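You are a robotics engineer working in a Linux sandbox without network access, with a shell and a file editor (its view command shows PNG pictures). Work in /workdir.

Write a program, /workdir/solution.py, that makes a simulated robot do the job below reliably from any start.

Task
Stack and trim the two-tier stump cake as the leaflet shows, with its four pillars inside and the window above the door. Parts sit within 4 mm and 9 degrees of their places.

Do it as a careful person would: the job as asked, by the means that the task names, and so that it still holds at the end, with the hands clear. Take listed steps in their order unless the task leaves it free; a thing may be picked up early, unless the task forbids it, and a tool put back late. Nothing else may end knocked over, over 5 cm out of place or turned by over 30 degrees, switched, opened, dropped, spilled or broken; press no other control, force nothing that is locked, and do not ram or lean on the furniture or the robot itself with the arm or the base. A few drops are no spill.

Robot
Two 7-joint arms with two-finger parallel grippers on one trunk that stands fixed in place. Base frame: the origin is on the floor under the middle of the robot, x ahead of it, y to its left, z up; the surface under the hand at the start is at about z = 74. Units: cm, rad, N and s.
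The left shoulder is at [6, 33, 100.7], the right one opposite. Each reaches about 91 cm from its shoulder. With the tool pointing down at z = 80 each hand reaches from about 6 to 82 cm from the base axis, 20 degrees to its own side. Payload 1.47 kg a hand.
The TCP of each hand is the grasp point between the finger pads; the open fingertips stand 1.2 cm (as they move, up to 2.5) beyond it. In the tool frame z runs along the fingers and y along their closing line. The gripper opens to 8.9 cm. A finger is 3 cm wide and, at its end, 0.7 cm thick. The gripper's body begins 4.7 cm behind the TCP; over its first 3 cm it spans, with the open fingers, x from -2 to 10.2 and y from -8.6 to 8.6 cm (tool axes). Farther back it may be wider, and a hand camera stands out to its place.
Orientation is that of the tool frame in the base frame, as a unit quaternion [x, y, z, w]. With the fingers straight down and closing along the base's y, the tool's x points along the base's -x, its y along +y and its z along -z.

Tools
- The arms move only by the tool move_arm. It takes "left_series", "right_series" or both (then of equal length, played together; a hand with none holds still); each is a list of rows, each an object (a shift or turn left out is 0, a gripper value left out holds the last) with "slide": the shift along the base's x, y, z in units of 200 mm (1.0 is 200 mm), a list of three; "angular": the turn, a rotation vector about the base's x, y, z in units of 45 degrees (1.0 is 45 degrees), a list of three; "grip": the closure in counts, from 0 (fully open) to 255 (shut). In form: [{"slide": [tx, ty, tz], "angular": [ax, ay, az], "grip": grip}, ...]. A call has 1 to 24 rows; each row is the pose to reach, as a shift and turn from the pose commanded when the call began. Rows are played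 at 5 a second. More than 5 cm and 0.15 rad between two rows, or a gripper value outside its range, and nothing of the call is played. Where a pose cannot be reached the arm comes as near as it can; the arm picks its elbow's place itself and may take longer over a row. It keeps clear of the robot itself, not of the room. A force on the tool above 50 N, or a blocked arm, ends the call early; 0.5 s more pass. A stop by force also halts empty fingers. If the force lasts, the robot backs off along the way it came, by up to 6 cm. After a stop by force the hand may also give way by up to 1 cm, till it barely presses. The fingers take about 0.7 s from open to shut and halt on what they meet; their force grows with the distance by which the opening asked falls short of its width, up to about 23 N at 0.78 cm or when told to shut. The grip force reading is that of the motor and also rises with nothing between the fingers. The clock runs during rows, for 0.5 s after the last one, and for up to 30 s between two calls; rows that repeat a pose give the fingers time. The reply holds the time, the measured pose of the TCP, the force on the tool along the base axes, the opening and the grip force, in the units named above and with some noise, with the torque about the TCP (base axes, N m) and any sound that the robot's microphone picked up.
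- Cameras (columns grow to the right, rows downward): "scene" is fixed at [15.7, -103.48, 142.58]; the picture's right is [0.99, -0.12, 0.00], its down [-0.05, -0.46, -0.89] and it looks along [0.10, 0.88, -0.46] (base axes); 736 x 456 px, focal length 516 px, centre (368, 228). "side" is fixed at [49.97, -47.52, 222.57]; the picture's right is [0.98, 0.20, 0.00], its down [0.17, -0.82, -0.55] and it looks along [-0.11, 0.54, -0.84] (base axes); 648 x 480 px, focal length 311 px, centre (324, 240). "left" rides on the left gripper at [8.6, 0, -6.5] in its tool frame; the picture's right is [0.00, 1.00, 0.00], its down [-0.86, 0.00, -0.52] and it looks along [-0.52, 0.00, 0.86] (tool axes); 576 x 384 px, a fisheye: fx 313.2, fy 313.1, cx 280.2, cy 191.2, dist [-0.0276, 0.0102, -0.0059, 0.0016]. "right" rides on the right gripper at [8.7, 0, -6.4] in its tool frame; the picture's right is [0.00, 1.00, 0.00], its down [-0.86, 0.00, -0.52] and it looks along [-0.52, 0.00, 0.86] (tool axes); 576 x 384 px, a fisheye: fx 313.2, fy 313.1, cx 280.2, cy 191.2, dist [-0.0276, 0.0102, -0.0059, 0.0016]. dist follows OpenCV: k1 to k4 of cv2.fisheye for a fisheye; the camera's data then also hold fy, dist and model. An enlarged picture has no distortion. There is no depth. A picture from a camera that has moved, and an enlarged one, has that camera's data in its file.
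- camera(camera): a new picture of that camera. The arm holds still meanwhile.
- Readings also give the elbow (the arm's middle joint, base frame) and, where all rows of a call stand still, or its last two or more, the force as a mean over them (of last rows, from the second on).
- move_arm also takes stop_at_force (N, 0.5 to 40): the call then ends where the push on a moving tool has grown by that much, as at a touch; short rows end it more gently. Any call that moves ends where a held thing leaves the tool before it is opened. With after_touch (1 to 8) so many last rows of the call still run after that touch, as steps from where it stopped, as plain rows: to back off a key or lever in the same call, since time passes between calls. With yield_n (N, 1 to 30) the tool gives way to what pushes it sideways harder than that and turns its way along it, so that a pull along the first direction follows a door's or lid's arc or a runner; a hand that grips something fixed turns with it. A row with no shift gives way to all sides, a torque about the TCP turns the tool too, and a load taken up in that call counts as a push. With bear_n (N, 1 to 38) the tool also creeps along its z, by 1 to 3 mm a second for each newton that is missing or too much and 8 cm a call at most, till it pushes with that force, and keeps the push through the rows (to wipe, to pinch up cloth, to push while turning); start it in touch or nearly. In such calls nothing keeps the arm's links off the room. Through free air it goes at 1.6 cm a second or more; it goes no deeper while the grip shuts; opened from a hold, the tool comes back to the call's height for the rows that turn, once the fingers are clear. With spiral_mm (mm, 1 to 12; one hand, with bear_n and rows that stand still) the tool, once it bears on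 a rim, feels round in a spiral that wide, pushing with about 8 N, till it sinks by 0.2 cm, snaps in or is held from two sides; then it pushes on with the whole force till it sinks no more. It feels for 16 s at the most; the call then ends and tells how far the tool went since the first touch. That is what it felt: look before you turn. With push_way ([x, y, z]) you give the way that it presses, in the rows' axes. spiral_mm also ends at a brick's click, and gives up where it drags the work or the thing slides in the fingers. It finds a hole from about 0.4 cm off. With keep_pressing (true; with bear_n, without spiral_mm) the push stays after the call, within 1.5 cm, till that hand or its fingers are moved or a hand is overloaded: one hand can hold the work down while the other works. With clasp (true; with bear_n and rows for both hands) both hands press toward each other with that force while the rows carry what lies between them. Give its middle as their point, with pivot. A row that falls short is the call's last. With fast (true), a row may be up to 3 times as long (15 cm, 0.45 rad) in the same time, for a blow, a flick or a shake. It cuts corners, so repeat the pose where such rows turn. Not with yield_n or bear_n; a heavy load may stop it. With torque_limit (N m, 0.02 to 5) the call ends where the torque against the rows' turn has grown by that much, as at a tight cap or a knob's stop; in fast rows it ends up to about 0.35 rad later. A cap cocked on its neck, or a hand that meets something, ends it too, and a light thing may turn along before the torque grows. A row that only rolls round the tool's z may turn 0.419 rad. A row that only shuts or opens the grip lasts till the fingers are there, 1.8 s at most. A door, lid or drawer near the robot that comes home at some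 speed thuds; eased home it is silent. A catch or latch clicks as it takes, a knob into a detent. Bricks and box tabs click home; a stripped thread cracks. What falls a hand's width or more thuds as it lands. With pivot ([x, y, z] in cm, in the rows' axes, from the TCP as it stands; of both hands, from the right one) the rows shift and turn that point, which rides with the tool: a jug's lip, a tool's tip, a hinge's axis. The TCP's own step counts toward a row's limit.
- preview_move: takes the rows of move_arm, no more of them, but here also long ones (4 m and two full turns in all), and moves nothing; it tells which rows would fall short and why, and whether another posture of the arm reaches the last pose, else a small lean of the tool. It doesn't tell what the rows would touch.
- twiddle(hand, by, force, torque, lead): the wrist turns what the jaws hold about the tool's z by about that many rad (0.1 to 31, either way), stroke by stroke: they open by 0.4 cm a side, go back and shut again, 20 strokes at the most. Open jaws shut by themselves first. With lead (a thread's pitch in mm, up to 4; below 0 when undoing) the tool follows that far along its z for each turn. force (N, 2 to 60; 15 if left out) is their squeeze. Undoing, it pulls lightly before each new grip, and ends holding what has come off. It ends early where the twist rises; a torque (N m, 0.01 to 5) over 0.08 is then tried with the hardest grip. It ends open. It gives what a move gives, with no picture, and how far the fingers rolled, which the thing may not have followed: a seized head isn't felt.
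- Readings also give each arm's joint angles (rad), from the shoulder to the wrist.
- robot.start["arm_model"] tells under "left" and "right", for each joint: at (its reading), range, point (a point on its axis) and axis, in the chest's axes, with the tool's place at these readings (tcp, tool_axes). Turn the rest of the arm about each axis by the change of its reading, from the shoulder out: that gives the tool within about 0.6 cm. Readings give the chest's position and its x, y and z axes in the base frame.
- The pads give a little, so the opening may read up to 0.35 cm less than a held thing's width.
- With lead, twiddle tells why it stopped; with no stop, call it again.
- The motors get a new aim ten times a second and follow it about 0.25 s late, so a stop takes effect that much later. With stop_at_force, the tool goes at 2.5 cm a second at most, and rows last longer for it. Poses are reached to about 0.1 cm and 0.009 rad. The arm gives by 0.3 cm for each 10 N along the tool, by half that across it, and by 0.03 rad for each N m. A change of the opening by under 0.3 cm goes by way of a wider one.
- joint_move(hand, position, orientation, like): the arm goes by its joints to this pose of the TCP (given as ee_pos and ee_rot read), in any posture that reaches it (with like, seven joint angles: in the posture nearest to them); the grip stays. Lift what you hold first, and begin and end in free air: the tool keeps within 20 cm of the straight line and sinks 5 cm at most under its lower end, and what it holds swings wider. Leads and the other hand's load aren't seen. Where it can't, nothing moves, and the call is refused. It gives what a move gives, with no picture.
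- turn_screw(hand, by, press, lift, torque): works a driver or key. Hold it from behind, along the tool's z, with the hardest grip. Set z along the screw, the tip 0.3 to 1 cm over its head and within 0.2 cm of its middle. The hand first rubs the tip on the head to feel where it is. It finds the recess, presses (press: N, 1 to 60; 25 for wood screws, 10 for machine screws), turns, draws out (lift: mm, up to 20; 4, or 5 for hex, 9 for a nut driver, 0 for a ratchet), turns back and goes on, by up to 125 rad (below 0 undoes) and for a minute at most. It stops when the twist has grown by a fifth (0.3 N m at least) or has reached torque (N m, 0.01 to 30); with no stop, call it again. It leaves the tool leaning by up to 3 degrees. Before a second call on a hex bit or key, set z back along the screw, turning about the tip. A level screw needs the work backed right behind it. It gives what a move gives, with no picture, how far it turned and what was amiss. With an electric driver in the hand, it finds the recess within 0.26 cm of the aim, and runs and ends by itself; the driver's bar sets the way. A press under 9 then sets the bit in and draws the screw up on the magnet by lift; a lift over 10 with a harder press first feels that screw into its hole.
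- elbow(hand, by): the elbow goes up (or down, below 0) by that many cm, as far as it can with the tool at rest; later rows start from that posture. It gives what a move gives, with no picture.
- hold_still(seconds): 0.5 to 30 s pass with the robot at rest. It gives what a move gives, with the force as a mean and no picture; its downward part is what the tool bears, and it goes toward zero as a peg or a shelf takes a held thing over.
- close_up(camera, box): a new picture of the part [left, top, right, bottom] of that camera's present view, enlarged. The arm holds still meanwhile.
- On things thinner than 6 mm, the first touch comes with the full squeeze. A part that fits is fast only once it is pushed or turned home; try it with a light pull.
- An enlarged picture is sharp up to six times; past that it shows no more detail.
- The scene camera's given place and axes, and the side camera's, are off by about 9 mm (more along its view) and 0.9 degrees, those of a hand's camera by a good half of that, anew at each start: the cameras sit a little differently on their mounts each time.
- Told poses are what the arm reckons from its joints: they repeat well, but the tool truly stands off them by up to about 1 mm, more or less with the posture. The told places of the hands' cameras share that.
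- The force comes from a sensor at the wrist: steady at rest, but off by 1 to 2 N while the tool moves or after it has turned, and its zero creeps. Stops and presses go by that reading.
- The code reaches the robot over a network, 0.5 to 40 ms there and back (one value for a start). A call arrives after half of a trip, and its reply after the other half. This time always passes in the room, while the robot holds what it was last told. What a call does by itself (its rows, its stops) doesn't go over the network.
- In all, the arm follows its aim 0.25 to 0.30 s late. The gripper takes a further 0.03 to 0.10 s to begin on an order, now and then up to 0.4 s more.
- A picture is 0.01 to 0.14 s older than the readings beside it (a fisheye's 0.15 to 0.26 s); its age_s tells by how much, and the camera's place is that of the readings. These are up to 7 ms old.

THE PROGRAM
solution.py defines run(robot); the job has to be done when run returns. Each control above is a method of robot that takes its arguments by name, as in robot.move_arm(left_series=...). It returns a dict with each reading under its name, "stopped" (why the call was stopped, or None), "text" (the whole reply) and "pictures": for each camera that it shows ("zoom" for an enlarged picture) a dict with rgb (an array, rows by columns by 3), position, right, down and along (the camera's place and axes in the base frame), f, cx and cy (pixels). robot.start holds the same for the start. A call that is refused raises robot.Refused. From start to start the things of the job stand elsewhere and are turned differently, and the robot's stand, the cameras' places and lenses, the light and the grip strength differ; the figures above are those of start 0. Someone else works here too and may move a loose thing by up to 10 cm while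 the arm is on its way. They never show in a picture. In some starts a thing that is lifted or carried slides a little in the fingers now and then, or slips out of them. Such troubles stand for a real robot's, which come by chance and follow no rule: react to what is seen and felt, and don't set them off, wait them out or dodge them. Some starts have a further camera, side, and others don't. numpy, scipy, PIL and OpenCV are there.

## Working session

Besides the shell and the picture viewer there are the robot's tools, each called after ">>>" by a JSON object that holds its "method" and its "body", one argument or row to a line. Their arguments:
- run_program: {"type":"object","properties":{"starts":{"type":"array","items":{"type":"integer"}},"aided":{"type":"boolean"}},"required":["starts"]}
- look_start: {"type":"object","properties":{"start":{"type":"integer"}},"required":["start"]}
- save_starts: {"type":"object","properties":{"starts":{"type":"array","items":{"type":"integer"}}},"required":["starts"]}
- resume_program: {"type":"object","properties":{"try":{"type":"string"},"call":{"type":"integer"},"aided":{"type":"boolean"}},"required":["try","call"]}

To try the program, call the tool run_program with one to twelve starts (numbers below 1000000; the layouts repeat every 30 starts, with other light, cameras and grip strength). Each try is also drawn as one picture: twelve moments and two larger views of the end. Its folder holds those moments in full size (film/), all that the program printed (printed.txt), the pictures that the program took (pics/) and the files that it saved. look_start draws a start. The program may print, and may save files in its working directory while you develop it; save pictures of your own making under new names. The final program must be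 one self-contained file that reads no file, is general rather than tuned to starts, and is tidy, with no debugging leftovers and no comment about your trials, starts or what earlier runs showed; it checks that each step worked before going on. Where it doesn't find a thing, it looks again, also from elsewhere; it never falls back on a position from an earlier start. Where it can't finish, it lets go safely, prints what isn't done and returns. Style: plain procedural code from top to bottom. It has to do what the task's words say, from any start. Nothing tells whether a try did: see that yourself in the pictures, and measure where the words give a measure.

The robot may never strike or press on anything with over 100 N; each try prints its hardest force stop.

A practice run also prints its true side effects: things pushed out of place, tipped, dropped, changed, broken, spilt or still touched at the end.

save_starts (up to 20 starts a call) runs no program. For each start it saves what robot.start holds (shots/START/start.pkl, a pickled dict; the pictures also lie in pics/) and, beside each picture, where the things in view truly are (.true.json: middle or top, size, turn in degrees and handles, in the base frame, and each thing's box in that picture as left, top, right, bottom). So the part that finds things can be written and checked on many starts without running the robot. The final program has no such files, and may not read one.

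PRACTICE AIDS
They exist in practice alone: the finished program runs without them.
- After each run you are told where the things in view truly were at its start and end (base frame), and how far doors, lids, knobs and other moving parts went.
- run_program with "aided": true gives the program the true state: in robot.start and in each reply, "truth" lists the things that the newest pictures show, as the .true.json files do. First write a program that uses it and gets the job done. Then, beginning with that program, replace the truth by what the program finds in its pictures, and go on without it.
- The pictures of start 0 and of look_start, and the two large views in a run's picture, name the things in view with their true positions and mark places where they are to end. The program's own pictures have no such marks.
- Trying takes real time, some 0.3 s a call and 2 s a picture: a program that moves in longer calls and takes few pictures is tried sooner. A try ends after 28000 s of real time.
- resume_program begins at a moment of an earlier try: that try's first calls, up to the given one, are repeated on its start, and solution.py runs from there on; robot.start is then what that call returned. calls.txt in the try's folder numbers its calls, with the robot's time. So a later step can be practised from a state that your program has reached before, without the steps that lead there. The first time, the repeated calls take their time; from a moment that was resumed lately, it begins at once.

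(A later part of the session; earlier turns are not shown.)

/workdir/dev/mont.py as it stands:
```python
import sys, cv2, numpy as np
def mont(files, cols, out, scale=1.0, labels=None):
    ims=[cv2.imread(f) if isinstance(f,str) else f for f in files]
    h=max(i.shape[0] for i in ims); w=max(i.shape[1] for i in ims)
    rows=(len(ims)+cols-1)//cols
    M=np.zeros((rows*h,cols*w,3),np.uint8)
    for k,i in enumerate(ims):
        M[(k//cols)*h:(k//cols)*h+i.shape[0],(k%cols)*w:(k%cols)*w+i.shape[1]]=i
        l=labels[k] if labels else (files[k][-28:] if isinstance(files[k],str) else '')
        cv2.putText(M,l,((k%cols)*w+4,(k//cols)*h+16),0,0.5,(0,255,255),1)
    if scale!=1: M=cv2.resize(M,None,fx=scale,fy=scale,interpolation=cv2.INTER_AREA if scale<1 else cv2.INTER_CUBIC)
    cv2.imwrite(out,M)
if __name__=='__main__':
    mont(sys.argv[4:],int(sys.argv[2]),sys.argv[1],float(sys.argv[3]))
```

```bash
cd /workdir; cat dev/src/e_task.py
```

```text
# ---------------------------------------------------------------- choosing grips

# For each part: the way it goes in (its own axes), how deep, and the sideways offsets tried if it won't.
ROUND_TRIES = [(0, 0), (0.2, 0), (-0.2, 0), (0, 0.2), (0, -0.2), (0.4, 0), (-0.4, 0)]
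SLOT_TRIES = ([(up, 0) for up in (0, 0.1, -0.1, 0.2, -0.2)] + list(itertools.product((0, 0.13, -0.13), (0.22, -0.22)))
              + [(up, 0) for up in (0.3, -0.3, 0.42)])
WAYS = {
    "pillar": ((0, 0, -1), 9.0, ROUND_TRIES),
    "tier": ((0, 0, -1), 1.0, ROUND_TRIES),
    "door": ((0, 1, 0), 2.8, SLOT_TRIES),
    "fungus": ((0, 1, 0), 2.8, SLOT_TRIES),
    "toadstool": ((0, 0, -1), 2.13, ROUND_TRIES),
    "candle": ((0, 0, -1), 2.0, ROUND_TRIES),
}
TABBED = ("door", "fungus")
HOVER = 7.0
# The fingers are told to shut only so much beyond a part's width: cake crushes.
SQUEEZE = {"pillar": 0.75, "tier": 0.81, "door": 0.9, "fungus": 0.8, "toadstool": 0.72, "candle": 0.65}
SOFT = 0.96  # Cake and marzipan then give to about this share of their width.


def grips_of(kind):
    """The ways to hold a part, as tool poses in its frame. Grips of a family differ only by a spin."""
    grips = []

    def add(tips, width, cost, spins=(0,), slack=1.2, lead=0.0, carry_only=False):
        family, pressed = len(grips), width if kind in RACK_PLACES else SOFT * width
        grips.extend(dict(tool=turn(z=spin) @ tips @ shift(z=-fingertip(pressed)), width=width, pressed=pressed,
                          opening=min(FULL_OPEN, width + slack), shut=width - min(SQUEEZE[kind], 0.55 + 0.11 * width),
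                          cost=cost, lead=lead, family=family, carry_only=carry_only) for spin in spins)

    around = range(0, 360, 15)
    if kind in ("pillar", "candle"):
        radius, top = (0.9, 9.15) if kind == "pillar" else (0.45, 6.6)
        for pitch in (0, 12, -12):
            add(shift(z=top - 1.6) @ aim(0, pitch), 2 * radius, abs(pitch) / 8, around)
        for pitch in (45, 60):
            bite = (radius - 0.12) / (math.sin(math.radians(pitch)) + math.cos(math.radians(pitch)))
            add(shift(z=top - 1.2) @ aim(0, pitch) @ shift(1.55 - bite, 0, bite), 2 * radius, 5 + pitch / 30, around, 1.0)
        for share, pitch in itertools.product((0.5, 0.15, 0.85), (90, -90)):
            add(shift(z=share * top) @ aim(0, pitch) @ shift(z=radius - 0.12), 2 * radius, 1 + 3 * abs(share - 0.5),
                (0, 180), 0.8, carry_only=True)
    elif kind == "tier":
        for heading in (60, 90, 120, 210, 240, 270, 300, 330):  # Across flats of its twelve sides, and off the window.
            add(shift(z=2.8) @ aim(heading) @ shift(0.7), 8.69, 0, lead=3.2)
    elif kind == "toadstool":
        for pitch, slack in itertools.product((38, 50, 28, 62, 73), (1.2, 0.7)):
            add(shift(z=2.67) @ aim(0, pitch) @ shift(0.4, 0, 0.75), 3.2, abs(pitch - 42) / 15 + 1.2 - slack, around, slack)
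        for pitch, side in itertools.product((55, 73, 90, 105, 120, 135), (1, -1)):
            if pitch <= 90:
                add(shift(z=0.4) @ aim(0, side * pitch) @ shift(z=0.3), 1.7, 1.5, around, 0.8, carry_only=True)
            add(shift(z=2.67) @ aim(0, side * pitch) @ shift(-0.7 * side * (pitch > 100), 0, 0.6), 3.2, 1, around, carry_only=True)
    elif kind == "fungus":
        sides = (shift(z=-0.42), turn(y=180) @ shift(z=-0.55))
        for lift, slack in itertools.product((0, 0.2, 0.4), (1.2, 0.7)):
            extra = 4 * lift + 1.2 - slack
            for pitch, y, cost in ((4, -1.7, 0), (0, -1.7, 0.2), (11, -1.55, 0.8), (-8, -1.9, 0.8)):
                z = -0.42 + lift + 1.55 * math.sin(math.radians(abs(pitch)))
                add(shift(0, y, z) @ aim(90, pitch), 4.76, cost + extra, slack=slack)
            for side, heading, pitch in itertools.product(sides, (90, 270, 60, 120, 240, 300), (0, 20, -20)):
                add(side @ shift(0, -1.27, lift) @ aim(heading, pitch) @ shift(-0.9 * np.sign(pitch), 0, -abs(pitch) / 85),
                    4.76 if heading % 90 == 0 else 4.5, 0.5 + extra + abs(pitch) / 20, slack=slack, carry_only=True)
        for side, heading in itertools.product(sides, (90, 270)):
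            add(side @ shift(0, 1.8, 0.07) @ aim(heading), 1.58, 1.5, slack=1.0, carry_only=True)
        for pitch in (55, 62):
            add(shift(0, -0.9, 0.72) @ turn(y=180) @ aim(270, -pitch) @ shift(1.55), 4.76, 1, carry_only=True)
    else:
        for pitch, slack in itertools.product((15, 10, 22, 30), (1.4, 0.8)):
            corner = shift(0, -0.08, -1.8 + 2.7 * math.tan(math.radians(pitch)))
            add(corner @ aim(90, pitch) @ shift(1.55), 3.58, abs(pitch - 15) / 10 + 1.4 - slack, slack=slack)
        for heading, pitch in itertools.product((90, 270), range(-100, 101, 20)):
            add(shift(0, -0.46, 0.2) @ aim(heading, pitch) @ shift(z=0.9), 3.58, 1, slack=1.4, carry_only=True)
        for heading, pitch in ((90, -45), (90, -60), (270, 45), (270, 60)):
            add(shift(0, 1.25, -0.35) @ aim(heading, pitch), 1.58, 1.5, slack=1.0, carry_only=True)
        for heading, pitch in itertools.product((0, 180), (0, 45, -45, 60, -60, 90, -90)):
            add(shift(0, -0.46, 0.69) @ aim(heading, pitch) @ shift(z=-0.3 - abs(pitch) / 150), 1.0, 1.5, carry_only=True)
    return grips


def stop_short(thing, part_pose, tool):
    """How far short of its place a part must be let go, so that the fingers stay off the cake."""
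    if thing["kind"] != "pillar":
        return 0.0
    points = apply(tool, hand_skin(1.8))
    points = points[norm(points[:, :2] - things_of("cake")[0]["pose"][:2, 3], axis=1) < 10.5]
    return max(0.0, part_pose[2, 3] + 9.35 - points[:, 2].min(initial=np.inf))


def split_at(bodies, height):
    """The solids that reach no higher than about a height, and the others."""
    low = [apply(pose, piece["corners"])[:, 2].max() < height + 0.3 for pose, piece in bodies]
    return list(itertools.compress(bodies, low)), list(itertools.compress(bodies, np.logical_not(low)))


def grip_costs(thing, pose, grips, hands, placing):
    """For each hand, how awkward each grip is with the part at a pose; infinite if it can't be made."""
    way, depth, _ = WAYS[thing["kind"]]
    way = pose[:3, :3] @ way
    unsure = [other for other in state["things"] if other["kind"] == "board" or other["rough"]]
    below, firm = split_at(obstacles(thing, *unsure), state["table"] if placing else corners_of(thing["shape"], pose)[:, 2].min())
    soft = [body for other in unsure if other is not thing and other["pose"] is not None
            for body in placed(other["shape"], other["pose"])]
    costs, ends = np.full(len(grips), np.inf), []
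    for k, grip in enumerate(grips):
        tool = pose @ grip["tool"]
        if placing:
            tool = shift(*-way * stop_short(thing, pose, tool)) @ tool
        stations = [tool @ shift(grip["lead"], 0, -back) for back in (0, HOVER / 2, HOVER)]
        stations += [shift(*-way * (depth + 1.5)) @ pose @ grip["tool"] if placing else shift(z=6) @ tool]
        ends += [tool, stations[2], stations[3]]
        lean = 180 - tilt_of(tool)
        if lean > 75 or (placing and grip["carry_only"]):
            continue
        opened = hand_skin(grip["opening"])
        points = np.vstack([apply(tool, hand_skin(grip["pressed"])), apply(tool, opened)])
        floor_gap = clearance(points, below, enough=0.03)
        if floor_gap < -0.12:
            continue
        points = np.vstack([points] + [apply(station, opened) for station in stations])
        gap = clearance(points, firm, enough=1.2)
        if gap > 0.1:
            soft_gap = clearance(points, soft, enough=0.5)
            costs[k] = (2 * (1.2 - gap) + 4 * (0.5 - max(soft_gap, 0)) + 6 * (soft_gap < 0) + 15 * (0.03 - floor_gap) + lean / 45
                        + (0 if placing else grip["cost"] + 2 * thing["misses"].count(grip["family"])))
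    result, good = {hand: costs + thing["misses"].count(hand) for hand in hands}, np.flatnonzero(costs < np.inf)
    for hand in hands if len(good) else ():
        joints, awkward = postures(hand, [ends[3 * k + n] for k in good for n in range(3)])
        for k, three, cost in zip(good, joints.reshape(-1, 3, 7), awkward.reshape(-1, 3).max(1)):
            smooth = abs(three - three[0]).max() < 0.7
            result[hand][k] += cost if cost < np.inf and smooth and arm_clearance(hand, three, firm + below) > 0.7 else np.inf
    return result


def best_pair(grips, first, second):
    """The cheapest (cost, hand, grip, other grip) of one family that serves at two poses."""
    best = (np.inf, None, None, None)
    families = np.array([grip["family"] for grip in grips])
    for hand, family in itertools.product(first, np.unique(families)):
        members = np.flatnonzero(families == family)
        i, j = (members[costs[hand][members].argmin()] for costs in (first, second))
        cost = first[hand][i] + second[hand][j] + 0.4 * (hand != state["busy"])
        if cost < best[0]:
            best = (cost, hand, grips[i], grips[j])
    return best


def free_spots(thing, rest):
    """Poses for a part, tilted like rest, on free bits of the table: near it, and in easy reach of either hand."""
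    bodies, grid = split_at(obstacles(thing), state["table"])[1], table_grid()[::10, ::10].reshape(-1, 3)
    spots = [(room, spot) for spot in grid + (0, 0, state["table"] + 0.5) if spot[0] > grid[0, 0] + 8 and abs(spot[1]) < 50
             and (room := clearance(spot[None], bodies, enough=9)) > 5.5]
    corners, chosen = corners_of(thing["shape"], rest), []
    rest = shift(*-corners.mean(0)[:2], -0.5 - corners[:, 2].min()) @ rest
    for wish in (thing["pose"][:2, 3], (45, 0), (45, 30), (45, -30)):
        if spots:
            chosen.append(max(spots, key=lambda entry: entry[0] - 0.2 * norm(entry[1][:2] - wish))[1])
            spots = [entry for entry in spots if norm(entry[1] - chosen[-1]) > 8]
    return [shift(*spot) @ turn(z=yaw) @ rest for spot in chosen for yaw in range(0, 360, 45)]


def rests_of(thing):
    """The tilts in which a loose part may be set down on its way, and whether it then tips over by itself."""
    if thing["kind"] == "tier" or thing["base"]:
        return []
    if thing["kind"] == "fungus" and tilt_of(thing["pose"]) > 100:
        return [(turn(x=-74), True), (turn(y=180), False)]
    return [(RESTING[thing["kind"]][0], False), (thing["pose"], False)]


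def plan_for(thing, goal):
    """The hand and grip to take a part with, where to take it, and whether that is its place.

    A part that lies awkwardly is first laid down elsewhere, turned so that it can be gripped well.
    """
    grips = grips_of(thing["kind"])
    taking, placing = grip_costs(thing, thing["pose"], grips, HANDS, False), grip_costs(thing, goal, grips, HANDS, True)
    if thing["kind"] == "pillar" and tilt_of(thing["pose"]) > 45:
        flipped = thing["pose"] @ shift(z=9.15) @ turn(y=180)
        by_other_end = grip_costs(thing, flipped, grips, HANDS, False)
        if best_pair(grips, by_other_end, placing)[0] < best_pair(grips, taking, placing)[0]:
            thing["pose"], taking = flipped, by_other_end
    stops = [(goal, placing, 0)]
    best = best_pair(grips, taking, placing) + (goal, True)
    for rest, tipping in rests_of(thing):
        for spot in free_spots(thing, rest) if best[0] > 12 + 5 * thing["moves"] or not stops[1:] else ():
            if best[0] > 7 + 5 * thing["moves"]:
                resting = grip_costs(thing, spot, grips, HANDS, False)
                onward = 5 if tipping else min(best_pair(grips, resting, costs)[0] + more for _, costs, more in stops)
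                stops.append((spot, resting, onward + 3))
                cost, hand, grip, other = best_pair(grips, taking, resting)
                cost += onward - 2 + 5 * thing["moves"]
                if cost < best[0]:
                    best = (cost, hand, grip, other, spot, False)
    cost, hand, grip, other, target, final = best
    if cost == np.inf:
        return None
    return dict(hand=hand, grip=grip, final=final, cost=cost, target=target @ other["tool"] @ inv(grip["tool"]))


# ---------------------------------------------------------------- taking and placing

def neighbours(thing):
    """What may hide a thing in a picture."""
    loads = [body for other in state["things"] if other["held"] and other is not thing
             for body in placed(other["shape"], tool_of(other["held"][0]) @ other["held"][1])]
    return loads + obstacles(thing, *things_of("room", "board"))


def upright_axes(thing, pose):
    """The base's axes at the middle of a part."""
    return shift(*apply(pose, thing["shape"][0]["middle"]))


def measure_anew(thing):
    """Measures the small tier, a pillar or a candle from two sides. False if it isn't there."""
    pics, pose = [], thing["pose"]
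    for _ in range(2):
        pic = view(HANDS, corners_of(thing["shape"], pose), pics, skip=[thing])
        if not pic:
            return False
        pics.append(pic)
    if thing["kind"] == "tier":
        x, y, z = apply(pose, (0, 0, TIER_HEIGHT))
        pose, _ = find_tier("tier", pics, grid_of((x - 5, x + 5), (y - 5, y + 5)), z + np.arange(-1.5, 1.6, 0.75))
    pose, support = fit(pics, thing["shape"], pose, (1, 1, 1, 8, 8, 8), neighbours(thing), reach=1.0)
    twins = [body for other in things_of(thing["kind"]) if other is not thing and not other["rough"] and other["pose"] is not None
             for body in placed(other["shape"], other["pose"])]
    if support < 0.55 or clearance(apply(pose, [thing["shape"][0]["middle"]]), twins) < 0:
        return False
    thing["pose"] = level_spin(thing["kind"], pose)
    return True


def locate(thing):
    """Makes sure of a part's pose, looking for it anew if need be. False if it can't be found."""
    kind = thing["kind"]
    for again in range(4):
        if again:
            take_stock()
        if thing["base"] and thing["base"]["pose"][2, 3] > 0:
            return True
        while not thing["base"] and thing["pose"] is not None:
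            if inspect(thing) if kind in AREAS else measure_anew(thing):
                thing["rough"], thing["lost"] = False, None
                return True
            thing["pose"] = state["places"][kind].pop(0) if state["places"].get(kind) else None
    return False


def holds(hand, grip):
    return state["readings"][hand + "_grip_force"] > 4 and abs(opening_of(hand) - grip["pressed"]) < 0.6


def let_go(hand, thing, grip):
    """Opens the fingers a little and draws the hand back."""
    tool = tool_of(hand)
    if thing["held"]:
        thing["pose"], thing["held"] = tool @ thing["held"][1], None
    set_opening(hand, grip["opening"])
    if grip["lead"]:
        slide(hand, tool @ shift(grip["lead"]), step=0.7)
    slide(hand, tool @ shift(grip["lead"], 0, -HOVER), step=1.5, settle=2)


def straddle(hand, grip):
    """Slides the fingers sideways over a part that barely fits between them, once a light pinch has centred it."""
    start = tool_of(hand)
    slide(hand, start @ shift(-0.8), step=0.2, settle=1)
< truncated lines 271-345 >
... if again == 1 else survey(), 0.5)
            move_thing(cake, known if pose is None else pose)
        pic = view([hand], hole_places(base), skip=[base], like=like)
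        if not holds(hand, grip):
            break
        if pic:
            pose, support = best_fit([pic], base["shape"], base["pose"], (0.5, 0.5, 0.03, 0.05, 0.05, 1 + again),
                                     neighbours(base), base["pose"], [(0, 0, 0, 0, 0, yaw) for yaw in (4, -4, 8, -8) if again])
            if support > 0.55:
                move_thing(cake, pose @ inv(base["pose"]) @ cake["pose"])
                return True
    move_thing(cake, known)
    return False


def short_by(thing, goal):
    """How far a held part still is from its place, along the way it goes in."""
    hand, held = thing["held"]
    return (goal - tool_of(hand) @ held)[:3, 3] @ goal[:3, :3] @ WAYS[thing["kind"]][0]


def feel_in(thing, grip, goal, depth):
    """Pokes gently around a hole or slot. Each time the held part's tip is in, yields the tool's pose for home."""
    hand, (way, _, tries) = thing["held"][0], WAYS[thing["kind"]]
    way, level, tries = goal[:3, :3] @ way, thing["kind"] in TABBED, list(tries)
    while tries and holds(hand, grip) and measure_held(thing, grip):
        a, b = tries.pop(0)
        home = goal @ inv(thing["held"][1])
        end = shift(*-way * stop_short(thing, goal, home)) @ home
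        if clearance(apply(end, hand_skin(opening_of(hand))), obstacles(*things_of("board"))) < -0.2:
            break
        unsure = np.array([0.0, 0, 1]) if level else np.cross(home[:3, 1], way)
        unsure /= norm(unsure)
        line = shift(*(a * unsure + b * np.cross(way, unsure))) @ home
        if short_by(thing, goal) > depth + 1:
            slide(hand, shift(*-way * (depth + 1.1)) @ line, step=1.0)
        slide(hand, shift(*-way * (depth + 0.45)) @ line, step=0.3, guard=4)
        went = slide(hand, shift(*-way * (depth - 0.6)) @ line, step=0.08, guard=2.5)
        if (went or short_by(thing, goal) < depth - 0.45) and holds(hand, grip):
            yield line
        elif level and not b and short_by(thing, goal) < depth - 0.18:  # The tab is level with the slot, but catches a side.
            tries[:0] = [(a, aside) for aside in (0.11, -0.11, 0.2, -0.2)]
        back = max(0.5, depth + 0.7 - short_by(thing, goal))
        if not holds(hand, grip) or not slide(hand, shift(*-way * back) @ tool_of(hand), step=0.3, guard=8, settle=2):
            break


def push_home(thing, grip, goal, line):
    """Pushes a part on till it touches home, or as far as the fingers may go, easing it where it binds."""
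    hand, way = thing["held"][0], goal[:3, :3] @ WAYS[thing["kind"]][0]
    across = np.cross(line[:3, 1], way) / norm(np.cross(line[:3, 1], way))
    end = stop_short(thing, goal, line) or -0.8
    near, least = max(end, 0) + 0.45, np.inf
    for ease in (0, 0.08, -0.08, 0.16, -0.16):
        eased = shift(*ease * across) @ line
        if ease:
            slide(hand, shift(*-way * (short_by(thing, goal) + 0.2)) @ eased)
        went = short_by(thing, goal) < near + 0.1 or slide(hand, shift(*-way * near) @ eased, step=0.25, guard=4)
        if went and slide(hand, shift(*-way * end) @ eased, step=0.08, guard=3):
            return thing["kind"] == "pillar"
        left = short_by(thing, goal) - max(end, 0)
        if left < 0.2 and (thing["kind"] not in TABBED or left < 0.03 or abs(left - least) < 0.07):  # A tab may only rub.
            return True
        least = min(least, left)
    return left < (0.5 if thing["kind"] == "tier" else 0.9)


def insert(thing, plan, base):
    """Carries a held part to the cake, measures both, and puts it in. False if it is still out."""
    hand, grip = plan["hand"], plan["grip"]
    way, depth, _ = WAYS[thing["kind"]]
    seat = inv(base["pose"]) @ plan["target"]
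    for _ in range(2):
        if not holds(hand, grip) or not measure_base(base, grip, hand, base["pose"] @ seat @ grip["tool"]):
            return False
        goal = base["pose"] @ seat
        out = -goal[:3, :3] @ way
        if travel(hand, shift(*out * (depth + 1.2) + (0, 0, 0.6)) @ goal @ inv(thing["held"][1])):
            if any(push_home(thing, grip, goal, line) for line in feel_in(thing, grip, goal, depth)):
                return True
            if holds(hand, grip):
                slide(hand, shift(*out * (depth + 1.5 - short_by(thing, goal))) @ tool_of(hand), step=0.5, guard=8)
    return False


def set_down(thing, grip, pose, base=None):
    """Lowers a held part till it rests, at a pose or else on a free spot, and lets go."""
    hand, rack = thing["held"][0], things_of("rack")[0]
    spots = ([pose] if base is None or base is rack else []) + free_spots(thing, pose)
    spot = next((spot for spot in spots if not holds(hand, grip) or travel(hand, shift(z=4) @ spot @ inv(thing["held"][1]))), None)
    if holds(hand, grip):
        line = next(feel_in(thing, grip, pose, RACK_TOP - RACK_FLOOR), None) if spot is pose and base is rack else None
        thing["base"] = None if line is None else rack
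        if line is None and spot is not None and base is not rack and measure_held(thing, grip):
            line = spot @ inv(thing["held"][1])
        if line is None or slide(hand, shift(z=0.6) @ line, step=0.4, guard=3):
            slide(hand, shift(z=-30 if line is None else -2) @ tool_of(hand), step=0.2 if line is None else 0.08, guard=2.5)
    let_go(hand, thing, grip)


def best_push(thing, points, bodies, way):
    """The (cost, length) of the push one way after which a part is gripped best and still rests safely."""
    pushes, margin = [(np.inf, 0)], min(clearance(points, bodies), 0.3) - 0.25
    for length in (3, 6, 10, 15):
        move = shift(*way * length)
        end = apply(move, points.mean(0))
        if (all_clear(between(np.eye(4), move, 1.0), points, bodies, margin) and on_table(end, 7)
                and ground_of(end[None, None] * (1, 1, 0), obstacles(thing))[0, 0, 2] > points[:, 2].min() - 3.5):
            costs = grip_costs(thing, move @ thing["pose"], grips_of(thing["kind"]), HANDS, False)
            pushes.append((min(15, *(c.min() for c in costs.values())) + 0.2 * length - 2 * clearance(apply(move, points), bodies), length))
    return min(pushes)


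def push_clear(thing):
    """Pushes a part that leaves the fingers no room toward free space, with the shut fingertips. False if it can't."""
    points, fingers = apply(thing["pose"], np.vstack([skin(piece, 1.0) for piece in thing["shape"]])), hand_skin(0)
    bodies, choices, moves = split_at(obstacles(thing), points[:, 2].min())[1], [], []
    for heading in range(0, 360, 15):
        way = turn(z=heading)[:3, 0]
        cost, length = best_push(thing, points, bodies, way)
        for spin, pitch, aside in itertools.product(range(0, 360, 90), (0, 20, -20), (0, 1, -1)) if length else ():
            tool = shift(*points.mean(0)) @ turn(z=heading) @ shift(y=aside) @ aim(spin, pitch) @ shift(z=-fingertip(0))
            tool = shift(z=points[:, 2].min() + 0.3 - apply(tool, fingers)[:, 2].min()) @ tool
            while clearance(apply(tool, fingers), placed(thing["shape"], thing["pose"]), enough=0.4) < 0.4:
                tool = shift(*way * -0.4) @ tool
            move = way * (length + 0.5)
            if all_clear(between(tool, shift(*move) @ tool) + [shift(z=HOVER / 2) @ tool], fingers, bodies, 0.2):
                choices.append((cost + abs(pitch) / 20 + abs(aside) + spin % 180 / 180, shift(z=HOVER) @ tool))
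                moves.append(move)
    hand = go_to_best(HANDS, choices) if choices else None
    if hand:
        above = tool_of(hand)
        move = moves[np.argmin([cost / 100 + norm(pose - above) for cost, pose in choices])]
        set_opening(hand, 0.1)
        if slide(hand, shift(z=-HOVER) @ above, step=0.3, guard=3) or slide(hand, shift(z=0.2) @ tool_of(hand)):
            start = tool_of(hand)
            slide(hand, shift(*move) @ start, step=0.4, guard=4)
            thing["pose"] = shift(*(tool_of(hand) - start)[:3, 3]) @ thing["pose"]
            slide(hand, shift(*move * -0.4 / norm(move)) @ tool_of(hand))
        slide(hand, shift(z=HOVER) @ tool_of(hand), step=1.5)
    return bool(hand)


def seated(thing, goal, slack):
    """Whether a part is within slack of its place ("home"), short of it ("partly") or elsewhere (None).

    Pushing it home again makes that surer, so the pictures are then given more slack.
    """
    error, middle = inv(goal) @ thing["pose"], thing["shape"][0]["middle"]
    off, slack = apply(error, middle) - middle, slack + 0.04 * max(0, thing["pushes"] - 1)
    turned = norm(turn_of(error)) if thing["kind"] in TABBED + ("tier",) else tilt_of(error)
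    if norm(off) < slack and turned < 8 and (thing["kind"] not in TABBED or off[1] > 0.1 - slack):
        return "home"
    return "partly" if norm(np.cross(off, WAYS[thing["kind"]][0])) < 0.6 and norm(off) < 3 and turned < 15 else None


def sits(thing, hand, goal):
    """Checks in one or two pictures how a part that was let go sits at its place."""
    points, axes = corners_of(thing["shape"], goal, 0.8), upright_axes(thing, goal)
    sigma = (0.1, 0.1, 0.3, 0.3, 0.3, 0.1) if thing["kind"] == "pillar" else (0.3, 0.3, 0.15, 4, 4, 4)
    starts = [np.r_[goal[:3, :3] @ WAYS[thing["kind"]][0] * -out, 0, 0, 0] for out in (0.7, 1.4)]
    pics, verdict = [zoom(hand, points)], None
    while True:
        pose, support = best_fit(pics, thing["shape"], goal, sigma, neighbours(thing), axes, starts)
        if support > 0.45:
            thing["pose"] = pose
            verdict = seated(thing, goal, 0.25 if len(pics) == 1 else 0.32)
        pic = view([hand], points, pics, skip=[thing]) if len(pics) == 1 and verdict != "home" else None
        if not pic:
            return verdict
        pics.append(pic)


def carry(thing, plan, base, seat):
    """Grips a part and takes it where the plan says. True if it is then seen to sit at its seat."""
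    hand, grip, spin = plan["hand"], plan["grip"], inv(base["pose"] @ seat) @ plan["target"]
    if not grasp(thing, hand, grip):
        thing["misses"] += [hand, grip["family"]]
        if thing["base"]:
            thing["base"] = thing["base"] if len(thing["misses"]) < 4 else None
            take_stock()
    elif not lift(thing):
        thing["misses"] += [hand, grip["family"]]
        let_go(hand, thing, grip)
        thing["pose"], thing["base"] = thing["from"]
    elif not plan["final"]:
        thing["moves"] += 1
        set_down(thing, grip, plan["target"])
    elif insert(thing, plan, base):
        thing["pushes"] += 1
        let_go(hand, thing, grip)
        verdict = sits(thing, hand, base["pose"] @ seat @ spin)
        thing["base"] = base if verdict else None
        return verdict == "home"
    elif holds(hand, grip):
        thing["misses"] += [hand, grip["family"]]
        set_down(thing, grip, *thing["from"])
    else:
        thing["lost"], goal = tool_of(hand)[:2, 3], base["pose"] @ seat @ spin
        let_go(hand, thing, grip)
        if norm((thing["pose"] - goal)[:3, 3]) < WAYS[thing["kind"]][1] + 3 and sits(thing, hand, goal) == "home":
            return True
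        take_stock()
    return False


def in_the_way(thing):
    """Whether a part has been lost from the fingers, or lies on the cake or its board."""
    cake = things_of("cake")[0]["pose"]
    return thing["lost"] is not None or thing["pose"] is not None and norm((thing["pose"] - cake)[:2, 3]) < 13


def fit_part(kind, base, seat):
    """Puts one part of a kind at its seat on the large or the small tier, trying again as needed."""
    for _ in range(16):
        thing = min((thing for thing in things_of(kind) if not thing["done"]),
                    key=lambda thing: (thing["base"] is not base, len(thing["misses"]) - 8 * in_the_way(thing),
                                       thing["pose"] is None, -thing["moves"]))
        if not locate(thing):
            return False
        home = seated(thing, base["pose"] @ seat, 0.25) == "home"
        stuck = not thing["base"] and sum(miss in HANDS for miss in thing["misses"]) > 2
        plan = None if home or stuck else plan_for(thing, base["pose"] @ seat)
        if home or plan and carry(thing, plan, base, seat):
            thing["done"], thing["base"], thing["lost"] = True, base, None
            return True
        if not plan:
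            thing["misses"] = [None] * (len(thing["misses"]) + 1)
            if kind == "tier" or thing["base"] or not push_clear(thing):
                take_stock()
    return False


def prepare(robot):
    """Finds the cake, calibrates both hand cameras on it and surveys the table."""
    start = robot.start
    state.clear()
    state.update({"robot": robot, "readings": dict(start), "table": 74.0, "things": [], "surveys": 0, "places": {},
                  "busy": None, "arm": {hand: read_arm(start, hand) for hand in HANDS},
                  "bias": {hand: np.zeros(7) for hand in HANDS}, "mount": {hand: np.eye(4) for hand in HANDS}})
    state["first"] = {hand: read_picture(hand, start["pictures"][hand]) for hand in HANDS}
    state["table tint"] = {hand: table_tint(pic) for hand, pic in state["first"].items()}
    cake = add_thing("cake")
    cake["pose"] = find_cake([state["first"]["right"]], 0.55)
    for move in ((-4, -10, 2), (0, 18, 0), (8, -8, 0)):
        if cake["pose"] is None and slide("right", shift(*move) @ tool_of("right"), settle=2):
            cake["pose"] = find_cake([snap("right")], 0.55)
    if cake["pose"] is None:
        return False
    room = add_thing("room", find_leaflet(list(state["first"].values()), cake))
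    if not any(calibrate(cake) for _ in range(3)):
        return False
    state["table"] = room["pose"][2, 3] = cake["pose"][2, 3] - CAKE_HEIGHT
    rack = add_thing("rack", shift(z=-100))
    for kind, places in RACK_PLACES.items():
        for x, y in places:
            add_thing(kind, rack["pose"] @ shift(x, y, RACK_FLOOR), base=rack)
    for kind in ("tier", "ring", "door") + ("fungus",) * 3 + ("toadstool",) * 2:
        add_thing(kind)
    take_stock()
    return True


def run(robot):
    if not prepare(robot):
        print("Nothing is done: the large tier could not be found and measured.")
        return
    cake, tier = things_of("cake")[0], things_of("tier")[0]
    steps = [("pillar", cake, shift(x, y, -9.0)) for x, y in PILLAR_HOLES]
    steps += [("tier", cake, TIER_SEAT), ("door", cake, DOOR_SLOT)]
    steps += [("fungus", cake, slot) for slot in FUNGUS_SLOTS]
    steps += [("toadstool", cake, shift(x, y)) for x, y in TOADSTOOL_HOLES]
    steps += [("candle", tier, shift(x, y, TIER_HEIGHT - WAYS["candle"][1])) for x, y in CANDLE_HOLES]
    while steps and fit_part(*steps[0]):
        steps.pop(0)
    for hand in HANDS:
        park(hand)
    print("Not done: " + ", ".join(kind for kind, _, _ in steps) if steps else "The cake is stacked and trimmed.")
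```

```bash
cd /workdir; wc -l solution.py; tail -5 solution.py; sed -n 262,352p dev/src/e_task.py
```

```text
1809 solution.py
    while steps and fit_part(*steps[0]):
        steps.pop(0)
    for hand in HANDS:
        park(hand)
    print("Not done: " + ", ".join(kind for kind, _, _ in steps) if steps else "The cake is stacked and trimmed.")
    if grip["lead"]:
        slide(hand, tool @ shift(grip["lead"]), step=0.7)
    slide(hand, tool @ shift(grip["lead"], 0, -HOVER), step=1.5, settle=2)


def straddle(hand, grip):
    """Slides the fingers sideways over a part that barely fits between them, once a light pinch has centred it."""
    start = tool_of(hand)
    slide(hand, start @ shift(-0.8), step=0.2, settle=1)
    set_opening(hand, grip["width"] - 0.75)
    set_opening(hand, grip["opening"])
    slide(hand, tool_of(hand) @ shift(0.6 - grip["lead"]), step=0.15, guard=5)
    return (inv(start) @ tool_of(hand))[0, 3] < 0.7 - grip["lead"]


def grasp(thing, hand, grip):
    """Measures a part once more from just above and grips it."""
    state["busy"] = hand
    if not travel(hand, thing["pose"] @ grip["tool"] @ shift(grip["lead"], 0, -HOVER)):
        return False
    set_opening(hand, grip["opening"])
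    pic = zoom(hand, corners_of(thing["shape"], thing["pose"], 1.0))
    sigma = (0.4, 0.4, 0.02, 1.5, 1.5, 0.1) if thing["base"] else (0.3, 0.3, 0.03, 0.5, 0.5, 2)
    starts = [(x, y, 0, 0, 0, 0) for x, y in ((0.8, 0), (-0.8, 0), (0, 0.8), (0, -0.8))]
    pose, support = best_fit([pic], thing["shape"], thing["pose"], sigma, neighbours(thing),
                             upright_axes(thing, thing["pose"]), starts)
    if support < 0.55:
        return False
    thing["pose"], before = pose, pose @ grip["tool"] @ shift(grip["lead"])
    free = slide(hand, before @ shift(z=-4.5), step=1.5) and slide(hand, before @ shift(z=-0.8), step=0.4, guard=4)
    if free and not slide(hand, before, step=0.1, guard=3):
        free = (inv(before) @ tool_of(hand))[2, 3] > -0.3
        slide(hand, tool_of(hand) @ shift(z=-0.1))
    if free and grip["lead"]:
        free = straddle(hand, grip)
        pose = pose @ shift(*(inv(pose) @ tool_of(hand) - grip["tool"])[:2, 3]) if free else pose
    if free:
        set_opening(hand, grip["shut"])
        lacking = (16 if thing["kind"] == "tier" else 12) - state["readings"][hand + "_grip_force"]
        if lacking > 2:
            set_opening(hand, grip["shut"] - min(0.32, lacking / 30))
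    if not free or not holds(hand, grip):
        let_go(hand, thing, grip)
        return False
    thing["held"], thing["from"], thing["base"] = (hand, inv(tool_of(hand)) @ pose), (pose, thing["base"]), None
    return True


def lift(thing):
    """Lifts a part that has been gripped; one whose tab is in the cake is drawn out first."""
    (hand, _), cake = thing["held"], things_of("cake")[0]
    tip = apply(thing["pose"], [(0, 2.7, 0)])
    if thing["kind"] in TABBED and clearance(tip, placed(cake["shape"][:1], cake["pose"])) < 0.1:
        if not slide(hand, shift(*-3.5 * thing["pose"][:3, 1]) @ tool_of(hand), step=0.4, guard=6):
            return False
    return slide(hand, shift(z=3) @ tool_of(hand), step=0.5, guard=10) and slide(hand, shift(z=3) @ tool_of(hand), step=1.5)


def measure_held(thing, grip):
    """Measures how a part sits in the fingers, where it may have slid. False if it isn't seen there."""
    hand, held = thing["held"]
    share = 1 if thing["kind"] in RACK_PLACES else np.clip(opening_of(hand) / grip["width"], 0.85, 1)
    shape = [moved(piece, inv(held) @ np.diag([1, share, 1, 1]) @ held) for piece in thing["shape"]]
    tool, others = tool_of(hand), neighbours(thing)
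    pic, axes = zoom(hand, corners_of(shape, tool @ held, 0.8)), tool @ shift(z=fingertip(grip["pressed"]) - 0.8)
    pose, support = fit([pic], shape, tool @ held, (0.04, 0.1, 0.04, 0.4, 0.4, 1), others, 0.3, axes)
    slid = norm((inv(axes) @ pose @ inv(tool @ held) @ axes)[[0, 2], 3]) > 0.15
    if slid or support < 0.8:
        starts = [(x, 0, z, 0, pitch, 0) for x, z, pitch in ((0, 0.6, 0), (0, 1.2, 0), (0.6, 0, 0), (-0.6, 0, 0), (0, 0, 10), (0, 0, -10))]
        loose = best_fit([pic], shape, tool @ held, (0.2, 0.1, 0.4, 1, 5, 3), others, axes, starts)
        if loose[1] > support + (0 if slid else 0.08):
            pose, support = loose
    if support > 0.5:
        thing["held"] = hand, inv(tool) @ pose
    return support > 0.5


def measure_base(base, grip, hand, like):
    """Looks at the holes of the tier that a held part goes onto, and corrects the cake's pose."""
    cake = things_of("cake")[0]
    known = cake["pose"]
    for again in range(3):
        if again:
            pose = find_cake([snap(hand)] if again == 1 else survey(), 0.5)
            move_thing(cake, known if pose is None else pose)
        pic = view([hand], hole_places(base), skip=[base], like=like)
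        if not holds(hand, grip):
            break
        if pic:
            pose, support = best_fit([pic], base["shape"], base["pose"], (0.5, 0.5, 0.03, 0.05, 0.05, 1 + again),
                                     neighbours(base), base["pose"], [(0, 0, 0, 0, 0, yaw) for yaw in (4, -4, 8, -8) if again])
```

```bash
cd /workdir/dev; OMP_NUM_THREADS=1 python fin.py 029_ 2>&1 | cut -c1-260 | tail -30; cat t47.py; cat dl.py
```

```text
029_start100 0 pillar [-0.029 -0.27   0.025  0.     0.   ]
029_start100 only 11
029_start101 only 11
029_start102 only 11
029_start103 only 11
029_start104 only 10
029_start94 only 11
029_start95 only 10
029_start96 only 11
029_start97 only 11
029_start98 only 10
0 pillar 10 [-0.01 -0.13  0.03  0.    0.  ] [0.06 0.06 0.   0.   0.  ] max 0.27
1 pillar 10 [-0.   -0.12  0.03  0.    0.  ] [0.04 0.05 0.   0.   0.  ] max 0.21
2 pillar 10 [-0.01 -0.08  0.03  0.    0.  ] [0.07 0.04 0.   0.   0.  ] max 0.17
3 pillar 10 [-0.03 -0.09  0.03  0.    0.  ] [0.04 0.04 0.   0.   0.  ] max 0.15
4 tier 10 [-0.02 -0.08  0.   -0.3   0.  ] [0.06 0.04 0.   0.78 0.  ] max 0.15
5 door 9 [-0.06  0.    0.    0.    0.  ] [0.07 0.02 0.   0.   0.  ] max 0.2
6 fungus 10 [-0.12 -0.03 -0.09 -0.6   3.  ] [0.05 0.05 0.   0.49 0.  ] max 0.19
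7 fungus 10 [-0.08 -0.09 -0.02 -0.5   3.  ] [0.07 0.04 0.   0.45 0.  ] max 0.23
8 fungus 8 [ 0.03 -0.16 -0.08  0.5   3.  ] [0.07 0.03 0.   0.   0.  ] max 0.25
9 toadstool 10 [-0.01 -0.11 -0.02  0.    0.  ] [0.03 0.04 0.   0.   0.  ] max 0.21
10 toadstool 10 [ 0.01 -0.1  -0.02  0.    0.  ] [0.06 0.05 0.   0.   0.  ] max 0.22
from dl import *
run,n=sys.argv[1],int(sys.argv[2])
f=max(g for g in glob.glob('/workdir/runs/%s/state_*.pkl'%run) if int(g[-8:-4])<n)
step,n0,s=pickle.load(open(f,'rb')); state.update(s)
calls,_=pickle.load(open('/workdir/runs/%s/calls.pkl'%run,'rb'))
for c in calls[n0:n]:
    if not isinstance(c[2],tuple): state['readings'].update(c[2])
th=[t for t in things_of('candle') if not t['done']][0]
g=grips_of('candle')[0]; th['held']=('left',inv(g['tool']))
goal=shift(*eval(sys.argv[3]))@aim(float(sys.argv[4])-180)
hand='left'; print(tool_of(hand)[:3,3],heading_of(tool_of(hand)),joints_of(hand)); j,c=postures(hand,[goal]); print(j,c)
points=carried_skin(hand); bodies=obstacles()
for p,jj in((tool_of(hand),joints_of(hand)),(goal,j[0])):
    print([(round(l,1),q[:3,3].round(1),round(clearance(apply(q,points),bodies),1)) for l,q,_ in ways_out(hand,p,jj,points,bodies)])
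print([ (z,postures(hand,[shift(z=z)@goal],j[0])[1]) for z in(3,4,5,6,8)])
print([round(clearance(apply(p,points),bodies),1) for p in between(tool_of(hand),goal,1.0)])
"""offline helpers: loads the src pieces into this namespace"""
import glob,json,pickle,os,sys,time
_d=os.path.dirname(os.path.abspath(__file__))
for _f in sorted(glob.glob(_d+'/src/*.py')): exec(compile(open(_f).read(),_f,'exec'))
from mont import mont
np.set_printoptions(precision=3,suppress=True,linewidth=160)
def reset():
    state.update({'bias':{h:np.zeros(7) for h in HANDS},'mount':{h:np.eye(4) for h in HANDS},'table':74.0,'table tint':{},'fisheye':{}})
def load_start(n):
    reset(); s=pickle.load(open(f'/workdir/shots/{n}/start.pkl','rb')); out={}
    state['readings']=dict(s); state['arm']={h:read_arm(s,h) for h in HANDS}
    for h in HANDS:
        out[h]=read_picture(h,s['pictures'][h]); state['table tint'][h]=table_tint(out[h])
    return s,out
def load_png(f,hand,opening=8.88):
    d=json.load(open(f[:-4]+'.json')); d['rgb']=cv2.imread(f)[...,::-1]
    p=read_picture(hand,d,np.eye(4),opening); return read_picture(hand,d,p['told']@inv(LENS),opening)
def draw(pic,shape,pose,others=(),im=None,reach=0.12):
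    im=np.ascontiguousarray(pic['rgb'][...,::-1].clip(0,255).astype(np.uint8)) if im is None else im
    e=find_edges(pic,shape,pose,list(others),reach)
    if e:
        w=apply(pose,e['points'])
        for u,r,k in zip(project(pic,w),misfit(e,w),e['worth']):
            cv2.circle(im,tuple(np.round(u*4).astype(int)),6 if pic['dist'] is None else 2,(0,255,0) if abs(r)<.07 and k>.12 else (255,0,255),-1,cv2.LINE_AA,2)
    return im

def load_fits(run):
    """recorded fit inputs of a run, with their pictures"""
    run=sorted(glob.glob('/workdir/runs/%s*'%run))[0]
    calls,start=pickle.load(open(run+'/calls.pkl','rb'))
    files=dict(zip([k+1 for k,c in enumerate(calls) if c[0] in('camera','close_up') and not isinstance(c[2],tuple)],sorted((f for f in glob.glob(run+'/pics/*.png') if '/000_' not in f),key=lambda f:int(os.path.basename(f).split('_')[0]))))
    fits=pickle.load(open(run+('/fits.pkl' if os.path.exists(run+'/fits.pkl') else '/replay/fits.pkl'),'rb'))
    for f in fits:
        for p in f['pics']: p['file']=files.get(p['n'])
    return fits
def wake(f):
    state['table tint']=f['tint']
    for p in f['pics']:
        p['rgb']=cv2.GaussianBlur(np.asarray(cv2.imread(p['file'])[...,::-1],np.float32),(0,0),0.6 if p['dist'] is not None else 1.0)
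    f['shape']=SHAPES[f['kind']] if isinstance(f['kind'],str) else f['kind']
    return f
def six(D): return np.r_[D[:3,3].round(2),turn_of(D).round(1)]

def load_pics(run):
    """all pictures of a run by call number (rgb loaded by pic(n))"""
    run=sorted(glob.glob('/workdir/runs/%s*'%run))[0]
    calls,start=pickle.load(open(run+'/calls.pkl','rb'))
    files=dict(zip([k+1 for k,c in enumerate(calls) if c[0] in('camera','close_up') and not isinstance(c[2],tuple)],sorted((f for f in glob.glob(run+'/pics/*.png') if '/000_' not in f),key=lambda f:int(os.path.basename(f).split('_')[0]))))
    d=pickle.load(open(run+('/pics.pkl' if os.path.exists(run+'/pics.pkl') else '/replay/pics.pkl'),'rb'))
    state.update({'table tint':d['tint'],'mount':d['mount'],'offset':d.get('offset'),'bias':d.get('bias',{h:np.zeros(7) for h in HANDS}),'table':d['table']})
    P={p['n']:p for p in d['pics'] if p['n']}
    def pic(n):
        p=P[n]; p['file']=files[n]
        if 'rgb' not in p: p['rgb']=cv2.GaussianBlur(np.asarray(cv2.imread(p['file'])[...,::-1],np.float32),(0,0),0.6 if p['dist'] is not None else 1.0)
        t=calls[n-1][2].get('truth'); p['truth']=t['things'] if isinstance(t,dict) else t
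        return p
    return pic,sorted(P),calls
def wire(p,shape,pose,others=(),gamma=0.7):
    im=cv2.imread(p['file']); im=(255*(im/im.max())**gamma).astype(np.uint8)
    return draw(p,shape,pose,others,im)
```

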